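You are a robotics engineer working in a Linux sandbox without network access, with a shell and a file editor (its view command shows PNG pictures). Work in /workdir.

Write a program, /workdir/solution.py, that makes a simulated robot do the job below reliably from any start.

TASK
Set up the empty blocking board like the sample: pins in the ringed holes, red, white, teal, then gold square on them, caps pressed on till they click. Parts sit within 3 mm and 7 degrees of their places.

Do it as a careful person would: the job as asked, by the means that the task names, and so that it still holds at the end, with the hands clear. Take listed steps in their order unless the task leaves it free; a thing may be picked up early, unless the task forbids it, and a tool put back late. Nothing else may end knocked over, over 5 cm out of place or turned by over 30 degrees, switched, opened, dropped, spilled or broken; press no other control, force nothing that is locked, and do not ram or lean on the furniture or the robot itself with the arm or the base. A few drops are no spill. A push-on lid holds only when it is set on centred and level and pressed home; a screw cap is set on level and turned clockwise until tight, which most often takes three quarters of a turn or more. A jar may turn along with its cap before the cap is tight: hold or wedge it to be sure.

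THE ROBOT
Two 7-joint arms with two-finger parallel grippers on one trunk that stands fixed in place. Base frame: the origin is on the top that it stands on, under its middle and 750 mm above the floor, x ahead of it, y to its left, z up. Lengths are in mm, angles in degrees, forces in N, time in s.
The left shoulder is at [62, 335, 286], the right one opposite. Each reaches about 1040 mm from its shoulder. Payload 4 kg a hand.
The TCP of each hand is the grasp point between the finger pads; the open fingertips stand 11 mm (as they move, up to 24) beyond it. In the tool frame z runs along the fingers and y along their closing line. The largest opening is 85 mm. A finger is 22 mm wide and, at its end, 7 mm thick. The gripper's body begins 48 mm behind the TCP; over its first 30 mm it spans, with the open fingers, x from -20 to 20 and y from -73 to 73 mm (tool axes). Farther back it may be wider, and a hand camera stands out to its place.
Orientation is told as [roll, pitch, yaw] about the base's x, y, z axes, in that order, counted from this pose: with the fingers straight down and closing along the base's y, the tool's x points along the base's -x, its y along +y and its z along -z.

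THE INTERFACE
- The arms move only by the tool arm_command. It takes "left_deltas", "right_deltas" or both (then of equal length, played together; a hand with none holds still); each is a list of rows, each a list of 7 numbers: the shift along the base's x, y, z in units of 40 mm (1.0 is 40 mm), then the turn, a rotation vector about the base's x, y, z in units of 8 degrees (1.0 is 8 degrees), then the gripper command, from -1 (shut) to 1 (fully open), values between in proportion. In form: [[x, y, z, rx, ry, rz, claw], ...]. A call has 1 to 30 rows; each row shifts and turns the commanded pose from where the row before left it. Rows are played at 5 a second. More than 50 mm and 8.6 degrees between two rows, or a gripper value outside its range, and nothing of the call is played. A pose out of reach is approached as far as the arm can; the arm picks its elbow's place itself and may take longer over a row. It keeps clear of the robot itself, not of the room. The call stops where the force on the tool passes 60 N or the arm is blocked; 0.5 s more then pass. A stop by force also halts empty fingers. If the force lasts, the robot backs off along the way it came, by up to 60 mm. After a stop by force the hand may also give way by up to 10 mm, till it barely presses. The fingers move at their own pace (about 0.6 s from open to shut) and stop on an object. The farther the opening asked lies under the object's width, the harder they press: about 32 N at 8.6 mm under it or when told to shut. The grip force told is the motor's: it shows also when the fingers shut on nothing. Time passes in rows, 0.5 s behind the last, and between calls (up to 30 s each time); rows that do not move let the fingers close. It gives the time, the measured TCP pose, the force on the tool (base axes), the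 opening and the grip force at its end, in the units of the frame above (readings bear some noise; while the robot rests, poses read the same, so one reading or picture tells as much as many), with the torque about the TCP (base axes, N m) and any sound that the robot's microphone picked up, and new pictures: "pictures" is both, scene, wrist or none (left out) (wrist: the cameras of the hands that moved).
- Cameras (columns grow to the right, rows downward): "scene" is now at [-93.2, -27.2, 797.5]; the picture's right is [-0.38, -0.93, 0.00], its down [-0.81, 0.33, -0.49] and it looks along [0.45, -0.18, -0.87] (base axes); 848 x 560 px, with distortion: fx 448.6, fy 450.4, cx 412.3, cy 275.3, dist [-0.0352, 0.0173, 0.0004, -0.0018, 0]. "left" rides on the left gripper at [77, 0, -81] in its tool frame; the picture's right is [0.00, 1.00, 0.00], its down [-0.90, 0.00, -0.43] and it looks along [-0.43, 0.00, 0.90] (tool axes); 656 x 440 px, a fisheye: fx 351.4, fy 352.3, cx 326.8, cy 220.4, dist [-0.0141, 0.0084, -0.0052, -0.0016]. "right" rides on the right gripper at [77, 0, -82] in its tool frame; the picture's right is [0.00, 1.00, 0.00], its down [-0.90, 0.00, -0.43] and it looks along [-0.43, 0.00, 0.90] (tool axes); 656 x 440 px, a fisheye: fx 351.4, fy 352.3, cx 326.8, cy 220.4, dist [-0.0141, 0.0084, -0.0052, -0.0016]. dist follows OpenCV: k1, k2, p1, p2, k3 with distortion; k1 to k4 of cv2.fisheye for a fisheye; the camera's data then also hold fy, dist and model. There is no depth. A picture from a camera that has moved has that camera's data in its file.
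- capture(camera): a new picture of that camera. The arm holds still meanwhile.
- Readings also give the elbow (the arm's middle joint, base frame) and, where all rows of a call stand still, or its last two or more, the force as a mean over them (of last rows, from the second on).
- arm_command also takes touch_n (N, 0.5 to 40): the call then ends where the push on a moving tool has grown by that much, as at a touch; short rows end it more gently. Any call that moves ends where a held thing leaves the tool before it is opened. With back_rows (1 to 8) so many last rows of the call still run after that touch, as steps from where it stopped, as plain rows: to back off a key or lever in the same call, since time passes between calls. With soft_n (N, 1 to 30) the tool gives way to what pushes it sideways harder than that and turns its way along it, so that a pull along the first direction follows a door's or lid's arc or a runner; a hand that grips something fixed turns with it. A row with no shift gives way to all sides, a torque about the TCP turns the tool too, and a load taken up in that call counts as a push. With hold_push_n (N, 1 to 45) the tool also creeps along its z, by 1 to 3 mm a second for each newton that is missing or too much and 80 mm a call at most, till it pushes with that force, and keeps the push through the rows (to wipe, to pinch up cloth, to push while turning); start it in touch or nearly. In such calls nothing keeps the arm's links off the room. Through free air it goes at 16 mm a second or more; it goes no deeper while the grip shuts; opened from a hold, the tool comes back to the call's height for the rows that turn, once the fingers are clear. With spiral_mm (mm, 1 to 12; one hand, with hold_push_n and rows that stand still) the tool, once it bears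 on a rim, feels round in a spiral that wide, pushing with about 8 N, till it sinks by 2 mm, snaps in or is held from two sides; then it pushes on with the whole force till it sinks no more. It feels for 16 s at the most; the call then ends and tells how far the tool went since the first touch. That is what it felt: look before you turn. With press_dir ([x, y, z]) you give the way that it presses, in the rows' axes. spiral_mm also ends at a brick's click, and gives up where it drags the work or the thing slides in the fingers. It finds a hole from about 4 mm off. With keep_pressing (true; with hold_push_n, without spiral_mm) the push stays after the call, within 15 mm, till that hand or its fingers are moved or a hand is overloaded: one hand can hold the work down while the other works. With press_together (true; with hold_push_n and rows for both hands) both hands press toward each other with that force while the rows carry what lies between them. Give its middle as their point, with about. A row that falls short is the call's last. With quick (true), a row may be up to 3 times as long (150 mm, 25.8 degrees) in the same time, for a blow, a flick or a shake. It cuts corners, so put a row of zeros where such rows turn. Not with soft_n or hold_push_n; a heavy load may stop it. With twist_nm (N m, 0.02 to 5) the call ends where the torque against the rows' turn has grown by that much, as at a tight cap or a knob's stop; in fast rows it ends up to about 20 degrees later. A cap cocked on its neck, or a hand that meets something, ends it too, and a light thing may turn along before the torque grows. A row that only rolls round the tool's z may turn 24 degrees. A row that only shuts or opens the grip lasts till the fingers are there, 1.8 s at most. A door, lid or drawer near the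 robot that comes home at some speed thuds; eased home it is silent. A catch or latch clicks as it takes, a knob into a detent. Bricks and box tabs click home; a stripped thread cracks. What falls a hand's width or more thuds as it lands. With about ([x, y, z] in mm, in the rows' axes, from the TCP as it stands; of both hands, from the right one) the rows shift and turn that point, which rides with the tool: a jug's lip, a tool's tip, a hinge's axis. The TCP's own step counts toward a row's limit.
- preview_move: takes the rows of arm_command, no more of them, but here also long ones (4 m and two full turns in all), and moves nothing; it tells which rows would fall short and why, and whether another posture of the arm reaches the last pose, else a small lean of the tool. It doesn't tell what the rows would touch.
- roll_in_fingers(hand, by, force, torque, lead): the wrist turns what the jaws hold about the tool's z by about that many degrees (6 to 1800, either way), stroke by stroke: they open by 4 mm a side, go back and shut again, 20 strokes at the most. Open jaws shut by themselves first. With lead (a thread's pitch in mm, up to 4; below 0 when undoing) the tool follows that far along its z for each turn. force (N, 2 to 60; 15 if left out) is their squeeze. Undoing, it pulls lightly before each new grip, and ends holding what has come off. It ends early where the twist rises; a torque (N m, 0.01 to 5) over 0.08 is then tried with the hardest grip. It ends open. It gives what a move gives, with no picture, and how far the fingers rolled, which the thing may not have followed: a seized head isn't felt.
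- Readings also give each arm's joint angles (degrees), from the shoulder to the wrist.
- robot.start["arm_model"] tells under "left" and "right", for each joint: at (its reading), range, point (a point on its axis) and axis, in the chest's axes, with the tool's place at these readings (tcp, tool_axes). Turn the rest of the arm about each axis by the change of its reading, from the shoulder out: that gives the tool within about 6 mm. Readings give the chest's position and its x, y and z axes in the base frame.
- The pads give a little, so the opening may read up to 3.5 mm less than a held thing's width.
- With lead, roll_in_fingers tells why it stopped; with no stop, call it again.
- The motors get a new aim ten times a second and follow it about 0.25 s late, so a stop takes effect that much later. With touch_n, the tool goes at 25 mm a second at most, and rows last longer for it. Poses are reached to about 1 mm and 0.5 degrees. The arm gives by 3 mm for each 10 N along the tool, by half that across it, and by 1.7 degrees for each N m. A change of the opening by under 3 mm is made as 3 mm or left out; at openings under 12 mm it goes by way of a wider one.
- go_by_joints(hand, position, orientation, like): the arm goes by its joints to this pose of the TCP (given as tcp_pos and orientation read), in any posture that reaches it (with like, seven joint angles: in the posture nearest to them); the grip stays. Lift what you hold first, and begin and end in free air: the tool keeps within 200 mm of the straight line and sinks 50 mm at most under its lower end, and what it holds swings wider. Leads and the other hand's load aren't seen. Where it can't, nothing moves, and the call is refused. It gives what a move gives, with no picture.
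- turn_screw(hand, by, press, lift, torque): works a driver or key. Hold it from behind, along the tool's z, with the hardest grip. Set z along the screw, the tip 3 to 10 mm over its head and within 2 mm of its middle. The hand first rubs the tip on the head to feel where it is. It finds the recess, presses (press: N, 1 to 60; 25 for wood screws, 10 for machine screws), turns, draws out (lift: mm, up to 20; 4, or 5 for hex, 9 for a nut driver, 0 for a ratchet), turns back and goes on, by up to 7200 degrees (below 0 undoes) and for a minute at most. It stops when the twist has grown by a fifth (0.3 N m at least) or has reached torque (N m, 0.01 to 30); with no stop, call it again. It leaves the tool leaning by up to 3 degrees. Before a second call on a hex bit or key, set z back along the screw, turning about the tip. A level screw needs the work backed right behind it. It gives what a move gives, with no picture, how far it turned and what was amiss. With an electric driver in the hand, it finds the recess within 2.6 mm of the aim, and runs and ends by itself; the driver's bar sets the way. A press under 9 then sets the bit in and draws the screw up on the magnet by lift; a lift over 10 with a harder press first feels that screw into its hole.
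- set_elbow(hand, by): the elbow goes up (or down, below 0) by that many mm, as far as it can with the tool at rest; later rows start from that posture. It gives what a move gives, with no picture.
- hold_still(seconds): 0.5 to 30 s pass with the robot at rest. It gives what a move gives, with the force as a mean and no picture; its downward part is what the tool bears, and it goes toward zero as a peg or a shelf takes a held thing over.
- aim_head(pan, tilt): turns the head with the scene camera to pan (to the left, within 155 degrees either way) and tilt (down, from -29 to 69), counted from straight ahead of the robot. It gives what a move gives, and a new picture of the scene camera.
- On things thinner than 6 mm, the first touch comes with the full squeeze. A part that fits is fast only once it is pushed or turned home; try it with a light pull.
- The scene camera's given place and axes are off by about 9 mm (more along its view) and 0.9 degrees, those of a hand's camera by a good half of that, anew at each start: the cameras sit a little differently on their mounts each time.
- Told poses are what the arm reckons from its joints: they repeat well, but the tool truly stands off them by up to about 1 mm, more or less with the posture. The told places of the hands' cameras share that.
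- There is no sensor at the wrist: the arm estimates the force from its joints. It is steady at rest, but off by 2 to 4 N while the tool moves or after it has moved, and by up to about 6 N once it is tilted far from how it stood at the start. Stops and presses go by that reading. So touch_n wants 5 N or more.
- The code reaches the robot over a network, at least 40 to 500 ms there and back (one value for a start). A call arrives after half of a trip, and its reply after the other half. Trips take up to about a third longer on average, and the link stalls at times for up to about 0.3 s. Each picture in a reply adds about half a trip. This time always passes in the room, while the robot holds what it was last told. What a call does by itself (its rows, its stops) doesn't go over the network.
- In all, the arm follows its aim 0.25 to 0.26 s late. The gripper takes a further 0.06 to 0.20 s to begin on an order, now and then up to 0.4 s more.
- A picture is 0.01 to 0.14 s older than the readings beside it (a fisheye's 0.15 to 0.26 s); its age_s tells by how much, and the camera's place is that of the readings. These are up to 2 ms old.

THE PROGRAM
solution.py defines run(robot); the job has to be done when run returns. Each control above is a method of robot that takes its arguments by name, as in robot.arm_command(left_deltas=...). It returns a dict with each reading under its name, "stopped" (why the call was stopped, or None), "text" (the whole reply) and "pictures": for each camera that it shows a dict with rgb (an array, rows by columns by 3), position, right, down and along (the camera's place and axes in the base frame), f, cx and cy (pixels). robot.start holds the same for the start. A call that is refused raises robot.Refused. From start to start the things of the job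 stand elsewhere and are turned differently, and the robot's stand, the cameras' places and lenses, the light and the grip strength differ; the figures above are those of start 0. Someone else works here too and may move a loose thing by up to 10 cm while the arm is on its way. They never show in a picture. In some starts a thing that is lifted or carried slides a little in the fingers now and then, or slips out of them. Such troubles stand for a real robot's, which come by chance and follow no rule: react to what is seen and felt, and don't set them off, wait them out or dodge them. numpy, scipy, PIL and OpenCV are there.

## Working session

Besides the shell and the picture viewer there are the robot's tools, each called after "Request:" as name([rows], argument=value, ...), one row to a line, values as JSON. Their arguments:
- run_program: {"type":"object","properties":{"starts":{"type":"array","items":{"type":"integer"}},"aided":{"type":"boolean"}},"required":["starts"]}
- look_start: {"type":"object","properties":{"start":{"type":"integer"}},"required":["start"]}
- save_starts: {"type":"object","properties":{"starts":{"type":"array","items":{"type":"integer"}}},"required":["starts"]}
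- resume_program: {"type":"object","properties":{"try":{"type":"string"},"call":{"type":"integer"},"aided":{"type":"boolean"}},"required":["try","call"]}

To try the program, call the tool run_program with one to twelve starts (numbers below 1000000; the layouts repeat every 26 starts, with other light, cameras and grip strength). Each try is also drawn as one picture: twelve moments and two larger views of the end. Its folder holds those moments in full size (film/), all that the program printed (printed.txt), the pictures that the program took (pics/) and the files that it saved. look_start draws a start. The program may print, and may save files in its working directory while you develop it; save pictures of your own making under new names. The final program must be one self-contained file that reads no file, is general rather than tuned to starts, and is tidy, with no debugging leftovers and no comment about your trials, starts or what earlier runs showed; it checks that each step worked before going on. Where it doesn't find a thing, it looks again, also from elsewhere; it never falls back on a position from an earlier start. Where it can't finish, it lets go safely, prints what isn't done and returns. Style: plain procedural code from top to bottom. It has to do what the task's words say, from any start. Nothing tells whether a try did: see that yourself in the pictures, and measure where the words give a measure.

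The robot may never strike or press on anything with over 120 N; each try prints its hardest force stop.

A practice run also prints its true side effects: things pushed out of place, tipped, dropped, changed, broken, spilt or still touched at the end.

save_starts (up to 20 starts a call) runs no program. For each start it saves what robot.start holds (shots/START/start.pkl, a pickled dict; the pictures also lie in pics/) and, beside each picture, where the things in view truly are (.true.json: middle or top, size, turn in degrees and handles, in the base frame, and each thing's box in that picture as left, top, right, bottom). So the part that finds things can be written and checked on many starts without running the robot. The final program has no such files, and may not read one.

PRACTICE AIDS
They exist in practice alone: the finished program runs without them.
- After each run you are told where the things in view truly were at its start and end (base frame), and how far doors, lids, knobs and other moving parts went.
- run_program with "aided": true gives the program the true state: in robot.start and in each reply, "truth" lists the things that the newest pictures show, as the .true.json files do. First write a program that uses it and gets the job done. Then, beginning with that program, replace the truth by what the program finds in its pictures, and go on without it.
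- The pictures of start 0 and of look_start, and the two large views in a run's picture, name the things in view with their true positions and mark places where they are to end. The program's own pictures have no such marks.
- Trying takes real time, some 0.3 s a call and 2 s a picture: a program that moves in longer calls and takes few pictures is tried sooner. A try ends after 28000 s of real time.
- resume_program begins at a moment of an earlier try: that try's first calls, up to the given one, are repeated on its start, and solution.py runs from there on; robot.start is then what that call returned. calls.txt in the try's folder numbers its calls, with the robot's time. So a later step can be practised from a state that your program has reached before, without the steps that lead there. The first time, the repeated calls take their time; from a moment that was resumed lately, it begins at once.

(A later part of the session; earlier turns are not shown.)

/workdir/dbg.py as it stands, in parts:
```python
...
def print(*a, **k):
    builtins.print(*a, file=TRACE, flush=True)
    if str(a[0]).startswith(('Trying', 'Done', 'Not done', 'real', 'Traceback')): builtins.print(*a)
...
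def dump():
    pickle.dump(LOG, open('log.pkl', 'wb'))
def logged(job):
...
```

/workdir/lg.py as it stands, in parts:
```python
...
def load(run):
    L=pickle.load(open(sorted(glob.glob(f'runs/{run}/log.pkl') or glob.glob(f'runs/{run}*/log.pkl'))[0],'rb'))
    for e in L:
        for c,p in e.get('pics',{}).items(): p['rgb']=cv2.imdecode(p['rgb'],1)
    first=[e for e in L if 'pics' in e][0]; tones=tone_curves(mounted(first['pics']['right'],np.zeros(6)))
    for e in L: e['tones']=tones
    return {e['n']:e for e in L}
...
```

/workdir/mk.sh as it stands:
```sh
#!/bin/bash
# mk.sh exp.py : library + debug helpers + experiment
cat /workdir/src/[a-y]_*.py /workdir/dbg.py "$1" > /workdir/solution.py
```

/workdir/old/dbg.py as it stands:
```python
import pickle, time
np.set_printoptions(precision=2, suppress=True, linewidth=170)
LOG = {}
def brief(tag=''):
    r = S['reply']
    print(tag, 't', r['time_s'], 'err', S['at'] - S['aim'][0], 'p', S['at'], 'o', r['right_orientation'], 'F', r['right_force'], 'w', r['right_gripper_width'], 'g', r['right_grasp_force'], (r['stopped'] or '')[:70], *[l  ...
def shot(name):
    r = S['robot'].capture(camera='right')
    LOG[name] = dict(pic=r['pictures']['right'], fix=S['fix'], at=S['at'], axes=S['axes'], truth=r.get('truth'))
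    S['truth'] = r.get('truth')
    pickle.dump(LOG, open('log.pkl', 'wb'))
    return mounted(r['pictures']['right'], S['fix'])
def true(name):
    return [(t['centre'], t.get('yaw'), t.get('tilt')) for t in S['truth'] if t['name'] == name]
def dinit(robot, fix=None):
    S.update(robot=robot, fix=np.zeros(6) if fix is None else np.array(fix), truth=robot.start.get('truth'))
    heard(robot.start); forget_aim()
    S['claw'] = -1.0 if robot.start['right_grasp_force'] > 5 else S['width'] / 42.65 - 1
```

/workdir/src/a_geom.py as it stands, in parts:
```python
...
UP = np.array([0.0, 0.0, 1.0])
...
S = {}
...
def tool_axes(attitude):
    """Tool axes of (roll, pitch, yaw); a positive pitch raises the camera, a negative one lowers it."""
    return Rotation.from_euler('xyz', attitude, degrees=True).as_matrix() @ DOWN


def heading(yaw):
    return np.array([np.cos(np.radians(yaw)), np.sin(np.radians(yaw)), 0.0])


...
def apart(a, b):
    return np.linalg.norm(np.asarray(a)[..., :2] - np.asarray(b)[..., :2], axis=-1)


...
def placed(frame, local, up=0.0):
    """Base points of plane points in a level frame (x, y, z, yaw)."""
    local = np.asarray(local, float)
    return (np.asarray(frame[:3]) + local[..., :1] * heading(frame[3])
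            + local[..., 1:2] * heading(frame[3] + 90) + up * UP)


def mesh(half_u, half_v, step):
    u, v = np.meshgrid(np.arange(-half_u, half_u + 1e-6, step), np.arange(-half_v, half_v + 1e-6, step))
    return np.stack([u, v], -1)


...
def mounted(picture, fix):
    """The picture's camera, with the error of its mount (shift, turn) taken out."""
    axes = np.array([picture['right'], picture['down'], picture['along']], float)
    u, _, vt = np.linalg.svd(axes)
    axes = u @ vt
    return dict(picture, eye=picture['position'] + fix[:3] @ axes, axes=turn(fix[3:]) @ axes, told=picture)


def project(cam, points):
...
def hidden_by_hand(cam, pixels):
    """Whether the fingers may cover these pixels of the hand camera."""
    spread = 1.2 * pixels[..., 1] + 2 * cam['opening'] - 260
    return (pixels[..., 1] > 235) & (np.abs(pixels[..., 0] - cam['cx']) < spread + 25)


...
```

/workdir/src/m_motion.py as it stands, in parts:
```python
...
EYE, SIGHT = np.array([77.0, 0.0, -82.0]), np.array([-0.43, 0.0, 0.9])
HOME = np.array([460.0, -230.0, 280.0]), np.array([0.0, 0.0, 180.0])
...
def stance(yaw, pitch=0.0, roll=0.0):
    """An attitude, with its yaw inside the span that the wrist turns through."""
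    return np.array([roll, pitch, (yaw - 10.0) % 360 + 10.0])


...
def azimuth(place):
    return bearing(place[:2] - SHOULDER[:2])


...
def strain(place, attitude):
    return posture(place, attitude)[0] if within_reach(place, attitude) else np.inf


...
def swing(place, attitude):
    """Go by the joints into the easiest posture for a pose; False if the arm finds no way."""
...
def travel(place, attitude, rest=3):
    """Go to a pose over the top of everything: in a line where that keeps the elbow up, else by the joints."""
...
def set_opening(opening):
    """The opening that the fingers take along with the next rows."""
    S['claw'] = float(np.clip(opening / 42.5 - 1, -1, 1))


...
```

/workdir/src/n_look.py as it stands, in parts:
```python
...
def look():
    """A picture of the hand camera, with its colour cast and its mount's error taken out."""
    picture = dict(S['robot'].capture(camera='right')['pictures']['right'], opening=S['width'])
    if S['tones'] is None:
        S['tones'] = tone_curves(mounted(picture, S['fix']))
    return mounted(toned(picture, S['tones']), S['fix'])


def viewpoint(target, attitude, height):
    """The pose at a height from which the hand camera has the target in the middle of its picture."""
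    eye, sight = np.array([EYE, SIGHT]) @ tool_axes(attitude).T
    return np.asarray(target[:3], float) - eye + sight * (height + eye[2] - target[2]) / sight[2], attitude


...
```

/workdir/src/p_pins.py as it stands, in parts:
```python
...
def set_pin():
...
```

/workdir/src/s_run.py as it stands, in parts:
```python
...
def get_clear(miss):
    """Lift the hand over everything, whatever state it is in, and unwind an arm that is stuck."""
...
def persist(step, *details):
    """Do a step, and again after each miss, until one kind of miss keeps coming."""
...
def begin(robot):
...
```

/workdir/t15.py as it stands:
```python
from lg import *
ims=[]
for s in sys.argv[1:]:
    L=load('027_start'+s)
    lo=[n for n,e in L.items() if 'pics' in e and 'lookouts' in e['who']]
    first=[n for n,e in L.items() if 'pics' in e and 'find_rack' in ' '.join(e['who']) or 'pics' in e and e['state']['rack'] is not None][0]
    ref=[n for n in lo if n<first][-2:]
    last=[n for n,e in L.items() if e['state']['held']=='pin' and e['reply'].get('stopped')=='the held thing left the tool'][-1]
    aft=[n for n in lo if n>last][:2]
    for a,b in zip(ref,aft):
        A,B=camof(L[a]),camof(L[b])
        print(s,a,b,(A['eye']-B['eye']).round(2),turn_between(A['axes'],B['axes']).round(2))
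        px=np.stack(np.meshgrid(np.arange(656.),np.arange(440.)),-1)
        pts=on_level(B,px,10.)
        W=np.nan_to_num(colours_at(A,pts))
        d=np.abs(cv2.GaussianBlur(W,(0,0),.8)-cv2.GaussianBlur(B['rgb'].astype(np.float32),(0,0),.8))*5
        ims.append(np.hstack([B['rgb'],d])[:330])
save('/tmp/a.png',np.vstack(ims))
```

```bash
cd /workdir; cat dev.py; ls runs | grep ^027; python3 t15.py 513 514 2>&1 | tail; cat src/b_board.py | head -40
```

```text
import glob, pickle, time, sys, json, os
for f in sorted(glob.glob('/workdir/src/[a-y]_*.py')): exec(compile(open(f).read(), f, 'exec'))
np.set_printoptions(precision=2, suppress=True, linewidth=170)
def save(f, im): cv2.imwrite(f, np.nan_to_num(np.asarray(im,float)).clip(0,255).astype(np.uint8)[..., ::-1])
027_start512
027_start513
027_start514
027_start515
027_start521
027_start522
027_start523
027_start524
027_start525
027_start526
513 37 120 [ 0.68 -0.7  -0.6 ] [-0.07  0.08  0.25]
513 41 150 [ 66.15 179.48  -0.31] [   0.02   12.54 -119.41]
514 37 120 [ 0.1  -1.51  0.51] [-0.06 -0.29  0.15]
514 41 138 [0.3  0.31 0.21] [-0.08 -0.26  0.18]


# --------------------------------------------------------------- the board

def is_wood(rgb):
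    r, g, b = np.moveaxis(np.nan_to_num(rgb), -1, 0)
    return (r > 100) & (g > 0.55 * r) & (g < 1.03 * r) & ((b < 0.92 * g) | (g > 225)) & (b > 0.2 * r)


def grid_guesses(cam, near, reach):
    """Frames of the hole grids seen within reach of a place, with their counts of holes."""
    step = 0.8
    spots = placed([near[0], near[1], BOARD_TOP, 0], mesh(reach + 50, reach + 50, step))
    red = np.nan_to_num(colours_at(cam, spots)[..., 0])
    around = cv2.GaussianBlur(red, (0, 0), 1.0)
    ring = np.full_like(red, 255)
    for du, dv in circle(8) * 7.6 / step:
        ring = np.minimum(ring, ndimage.shift(around, (round(dv), round(du)), order=0))
    score = (ring - disc_mean(red, 2.4 / step)) / (ring + 25)
    rows, cols = peaks(score, 0.14, 11)
    holes = spots[rows, cols, :2][:120] @ [1, 1j]
    lattice = GRID @ [1, 1j] / PITCH
    found = []
    gaps = holes[None] - holes[:, None]
    for i, j in zip(*np.nonzero((np.abs(np.abs(gaps) - PITCH) < 2.6) & (gaps.real > 0))):
        origin, pace = holes[i], gaps[i, j]
        for span in (2.6, 6.0):
            index = (holes - origin) / pace
            cell = np.round(index)
            good = (np.abs(index - cell) < 0.16) & (np.abs(cell) < span)
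            origin, pace = np.linalg.lstsq(np.c_[np.ones(good.sum()), cell[good]], holes[good], rcond=None)[0]
            if abs(abs(pace) - PITCH) > 2.6:
                break
        else:
            offset = cell[good][None] - lattice[:, None]
            counts = (np.maximum(abs(offset.real), abs(offset.imag)) < 2.5).sum(1)
            for k in np.nonzero(counts >= max(counts.max(), 5))[0]:
                centre = origin + pace * lattice[k]
                frame = np.array([centre.real, centre.imag, BOARD_TOP, np.degrees(np.angle(pace))])
                frame[:3] = cam['eye'] + (frame[:3] - cam['eye']) * PITCH / abs(pace)
```

View /tmp/a.png

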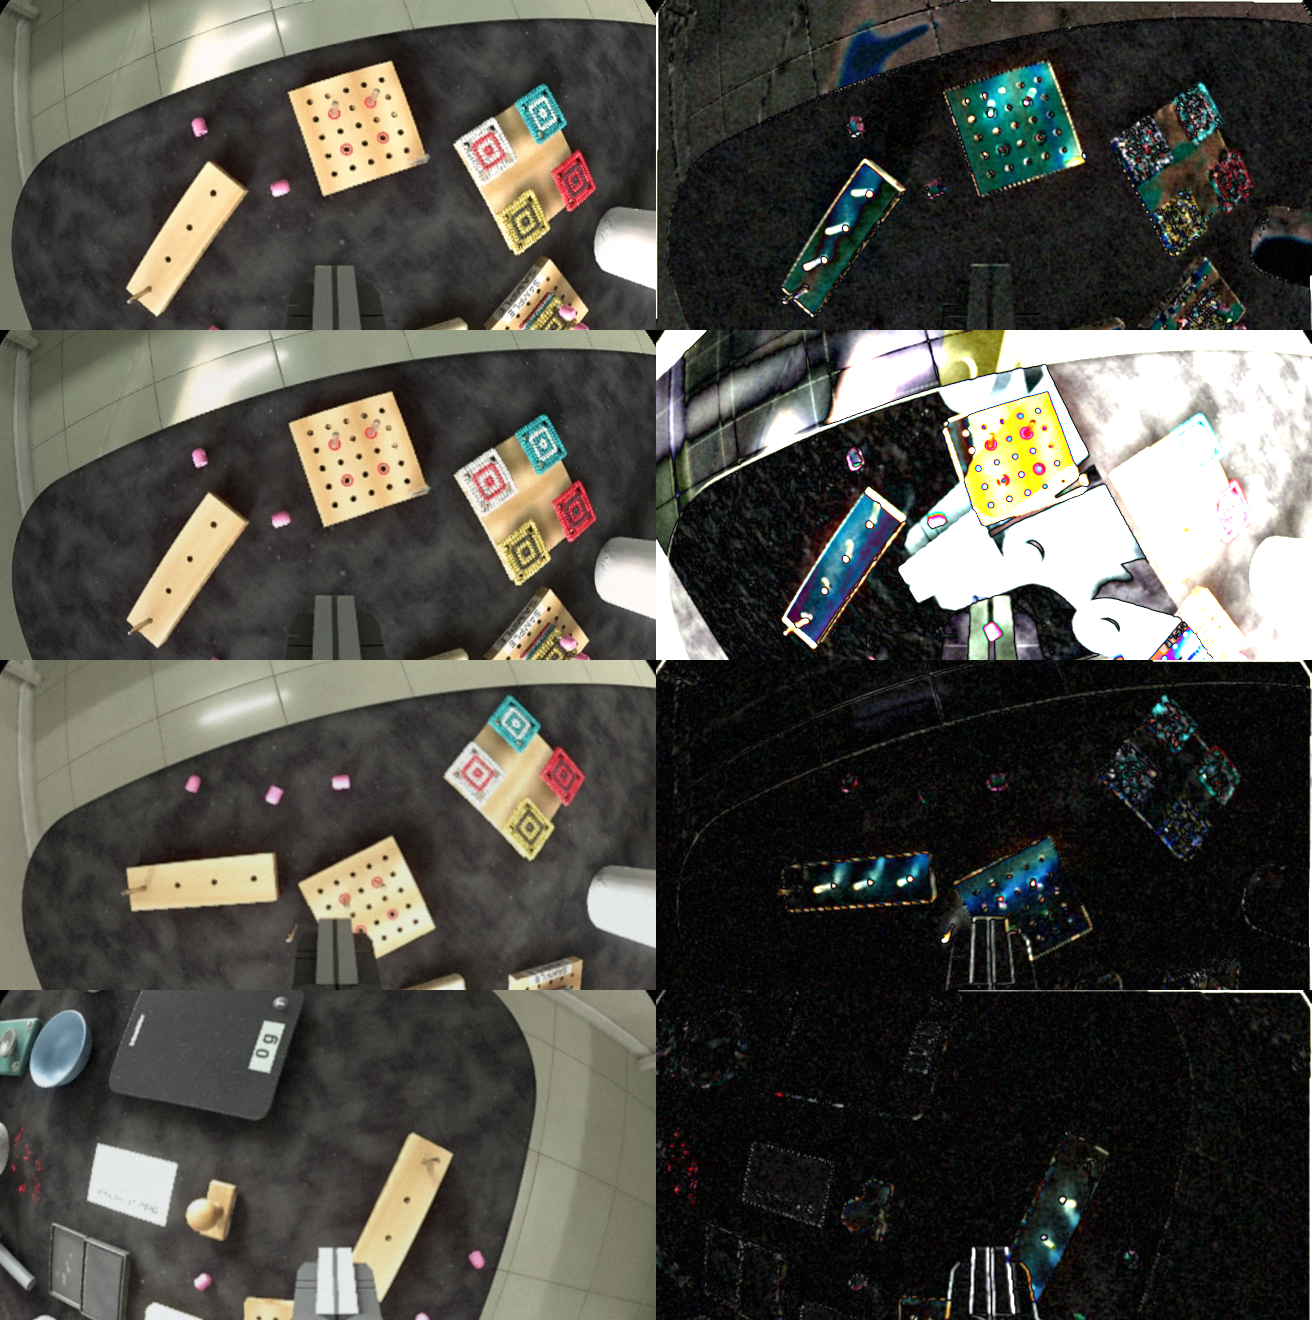

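```bash
cd /workdir; cat > t16.py <<'E'
from dev import *
lay={}
for f in sorted(glob.glob('runs/0[12]*_start*/log.pkl')):
    s=int(f.split('start')[1].split('/')[0])%26
    if s in lay: continue
    L=pickle.load(open(f,'rb'))
    st=[e['state'] for e in L if e['state'].get('rack') is not None]
    if st: lay[s]=(st[0]['board'],st[0]['rack']); pic=[e for e in L if 'pics' in e][0]['pics']['right']
pic=dict(pic); pic.pop('rgb')
pickle.dump((lay,pic),open('lay.pkl','wb'))
for s in sorted(lay): print(s,*lay[s])
E
python3 t16.py
```

```text
Traceback (most recent call last):
  File "/workdir/t16.py", line 7, in <module>
    st=[e['state'] for e in L if e['state'].get('rack') is not None]
                                 ~^^^^^^^^^
TypeError: string indices must be integers, not 'str'
```

```bash
cd /workdir; sed -i "s#runs/0\[12\]\*_start\*/log.pkl'))#runs/0[12]*_start*/log.pkl'))[::-1]#; s#    st=\[#    if not isinstance(L,list) or 'state' not in L[0]: continue\n    st=[#" t16.py; python3 t16.py
```

```text
0 [ 412.48 -202.04   22.17   47.47] [531.2  -37.17  20.    13.28]
1 [ 400.37 -162.04   21.96  -67.5 ] [563.26 -33.44  20.    31.03]
2 [ 464.84 -251.83   22.01  -66.12] [531.8  -25.42  20.    29.78]
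3 [ 385.09 -193.56   22.09   48.05] [574.16 -38.08  20.    60.49]
4 [ 425.21 -184.     21.88   -0.25] [597.3  -81.25  20.    30.43]
5 [ 365.54 -173.07   21.9     5.79] [556.42 -77.39  20.    22.43]
6 [ 435.86 -237.31   21.81   11.52] [546.75  17.8   20.    32.66]
7 [ 394.34 -221.08   22.07  -17.03] [512.86   0.3   20.    48.6 ]
8 [ 356.46 -164.85   22.1   -41.88] [505.13 -51.31  20.    38.7 ]
9 [ 354.73 -157.05   21.83  -83.68] [549.6   -6.92  20.    48.74]
10 [ 405.51 -208.06   21.81  -44.22] [516.81 -21.93  20.    53.05]
11 [ 449.83 -254.47   21.83  -24.68] [533.83 -56.67  20.    50.02]
12 [ 355.36 -184.47   22.28  -22.12] [548.06 -56.91  20.    42.82]
13 [ 445.42 -226.86   21.97   48.61] [515.51  -1.71  20.    35.18]
14 [ 386.28 -138.63   21.99  -46.85] [524.25  22.78  20.    41.53]
15 [ 394.9  -153.32   22.01  -18.01] [583.28 -23.26  20.    48.62]
16 [ 504.6  -212.88   21.88  -65.95] [531.43 -18.01  20.    45.22]
17 [ 369.62 -174.39   22.05   52.24] [557.39 -22.49  20.    16.12]
18 [ 430.39 -234.32   22.1    -6.59] [553.64 -64.72  20.    77.74]
19 [ 440.48 -248.51   22.04  -41.17] [544.84 -51.11  20.    81.65]
20 [ 370.83 -150.16   22.11  -33.15] [546.96 -77.77  20.    34.47]
21 [ 381.38 -189.76   21.93  -72.26] [565.4  -48.89  20.    59.42]
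22 [ 396.13 -236.51   21.89  -39.62] [552.43 -33.42  20.    46.2 ]
23 [ 415.87 -231.87   21.88  -65.99] [508.59 -42.57  20.    50.76]
24 [ 406.96 -201.03   22.12  -32.77] [494.62 -41.72  20.    44.48]
25 [ 372.3  -162.65   21.99   55.33] [546.66 -81.45  20.    30.92]
```

```bash
cd /workdir; cat > t17.py <<'E'
from dev import *
lay,pic=pickle.load(open('lay.pkl','rb'))
def cam_at(place,att):
    ax=tool_axes(att)
    A=np.array([[0,1,0],[-.9,0,-.43],[-.43,0,.9]])@ax.T
    return mounted(dict(pic,position=place+ax@EYE,right=A[0],down=A[1],along=A[2],opening=0),np.zeros(6))
def ev(yaws,pitch,h,back):
    out=[];st=[]
    for b,r in lay.values():
        mid=np.r_[(b[:2]+r[:2])/2,0]
        pts=placed([*mid,0],mesh(260,260,20)).reshape(-1,3); d=apart(pts,mid)
        n=0;s=[]
        for y in yaws:
            yaw=azimuth(mid)+y
            pose=viewpoint(mid+back*heading(yaw),stance(yaw,pitch),h)
            s.append(strain(*pose)); c=cam_at(*pose); ok=True
            for z in (0,70):
                px=project(c,pts+z*UP); ok=ok&(px>4).all(-1)&(px<[652,436]).all(-1)&~hidden_by_hand(c,px)
            n=n+ok
        out.append([(n[d<130]>=3).mean(),(n[d<200]>=3).mean(),(n[d<200]>=2).mean(),(n[d<260]>=2).mean()]); st.append(s)
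    st=np.array(st)
    print(yaws,pitch,h,back,np.mean(out,0),np.median(st,0),(st>0.95).sum(0))
for yaws in ((80,145,215,280),(90,150,210,270),(70,140,220,290)):
  for pitch,h,back in ((20,280,170),(20,280,120),(20,280,80),(35,280,100),(35,250,70),(30,230,70),(10,280,100),(10,250,60),(0,250,40)):
    ev(yaws,pitch,h,back)
E
python3 t17.py
```

```text
(80, 145, 215, 280) 20 280 170 [0.69 0.51 0.96 0.87] [0.81 0.51 0.51 0.81] [0 0 0 0]
(80, 145, 215, 280) 20 280 120 [0.98 0.69 0.91 0.84] [0.77 0.48 0.48 0.77] [0 0 0 0]
(80, 145, 215, 280) 20 280 80 [1.   0.76 0.96 0.87] [0.74 0.47 0.47 0.74] [0 0 0 0]
(80, 145, 215, 280) 35 280 100 [1.   0.87 1.   0.94] [0.92 0.56 0.56 0.92] [3 0 0 3]
(80, 145, 215, 280) 35 250 70 [0.99 0.85 0.98 0.91] [0.84 0.56 0.56 0.84] [0 0 0 0]
(80, 145, 215, 280) 30 230 70 [1.   0.71 0.94 0.85] [0.76 0.5  0.5  0.76] [0 0 0 0]
(80, 145, 215, 280) 10 280 100 [0.95 0.66 0.93 0.84] [0.69 0.53 0.53 0.69] [0 0 0 0]
(80, 145, 215, 280) 10 250 60 [0.91 0.66 0.92 0.82] [0.64 0.49 0.49 0.64] [0 0 0 0]
(80, 145, 215, 280) 0 250 40 [0.64 0.59 0.95 0.86] [0.59 0.62 0.62 0.59] [0 0 0 0]
(90, 150, 210, 270) 20 280 170 [0.65 0.51 0.92 0.83] [0.75 0.49 0.49 0.75] [0 0 0 0]
(90, 150, 210, 270) 20 280 120 [0.98 0.66 0.96 0.89] [0.72 0.46 0.46 0.72] [0 0 0 0]
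(90, 150, 210, 270) 20 280 80 [0.99 0.77 0.96 0.86] [0.7  0.45 0.45 0.7 ] [0 0 0 0]
(90, 150, 210, 270) 35 280 100 [1.   0.89 1.   0.93] [0.83 0.53 0.53 0.83] [0 0 0 0]
(90, 150, 210, 270) 35 250 70 [0.98 0.83 0.99 0.91] [0.76 0.53 0.53 0.76] [0 0 0 0]
(90, 150, 210, 270) 30 230 70 [0.99 0.72 0.93 0.84] [0.7  0.52 0.52 0.7 ] [0 0 0 0]
(90, 150, 210, 270) 10 280 100 [0.94 0.67 0.93 0.84] [0.66 0.52 0.52 0.66] [0 0 0 0]
(90, 150, 210, 270) 10 250 60 [0.86 0.63 0.93 0.81] [0.61 0.48 0.48 0.61] [0 0 0 0]
(90, 150, 210, 270) 0 250 40 [0.58 0.53 0.98 0.89] [0.59 0.62 0.62 0.59] [0 0 0 0]
(70, 140, 220, 290) 20 280 170 [0.72 0.56 0.97 0.88] [0.88 0.53 0.53 0.88] [1 0 0 1]
(70, 140, 220, 290) 20 280 120 [0.99 0.68 0.91 0.85] [0.82 0.5  0.5  0.82] [0 0 0 0]
(70, 140, 220, 290) 20 280 80 [1.   0.72 0.98 0.91] [0.79 0.49 0.49 0.79] [0 0 0 0]
(70, 140, 220, 290) 35 280 100 [1.   0.85 1.   0.96] [1.04 0.58 0.58 1.04] [26  0  0 26]
(70, 140, 220, 290) 35 250 70 [1.   0.85 0.98 0.94] [0.93 0.58 0.58 0.93] [6 0 0 6]
(70, 140, 220, 290) 30 230 70 [1.   0.68 0.96 0.89] [0.83 0.52 0.52 0.83] [0 0 0 0]
(70, 140, 220, 290) 10 280 100 [0.94 0.61 0.95 0.87] [0.71 0.54 0.54 0.71] [0 0 0 0]
(70, 140, 220, 290) 10 250 60 [0.94 0.65 0.93 0.85] [0.65 0.5  0.5  0.65] [0 0 0 0]
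(70, 140, 220, 290) 0 250 40 [0.69 0.62 0.95 0.88] [0.6  0.62 0.62 0.6 ] [0 0 0 0]
```

```bash
cd /workdir; cat > e12.py <<'E'
def survey():
    set_opening(0)
    if 'poses' not in S:
        middle = np.r_[(S['board'][:2] + S['rack'][:2]) / 2, 0]
        S['poses'] = [viewpoint(middle + 90 * heading(yaw), stance(yaw, 33), 275) for yaw in azimuth(middle) + [90, 150, 210, 270]]
    for pose in S['poses']:
        travel(*pose); look()
def job(robot):
    rng = np.random.default_rng(int(abs(robot.start['pictures']['scene']['f']) * 1000) + 1)
    begin(robot); swing(*HOME); persist(calibrate); persist(find_rack); persist(survey)
    sets = rng.choice(3, 1, replace=False)
    try:
        for k in range(4):
            if k in sets:
                persist(set_pin); continue
            DROPS['pin', robot.count.get('pin', 0) + 1] = int(rng.integers(2, 16))
            try:
                set_pin()
            except Missed as miss:
                get_clear(miss); S['open'].pop(); persist(survey)
        print('Done')
    except Missed as miss:
        print('Not done', miss)
run = logged(job)
E
./mk.sh e12.py
```

```text
(no output)
```

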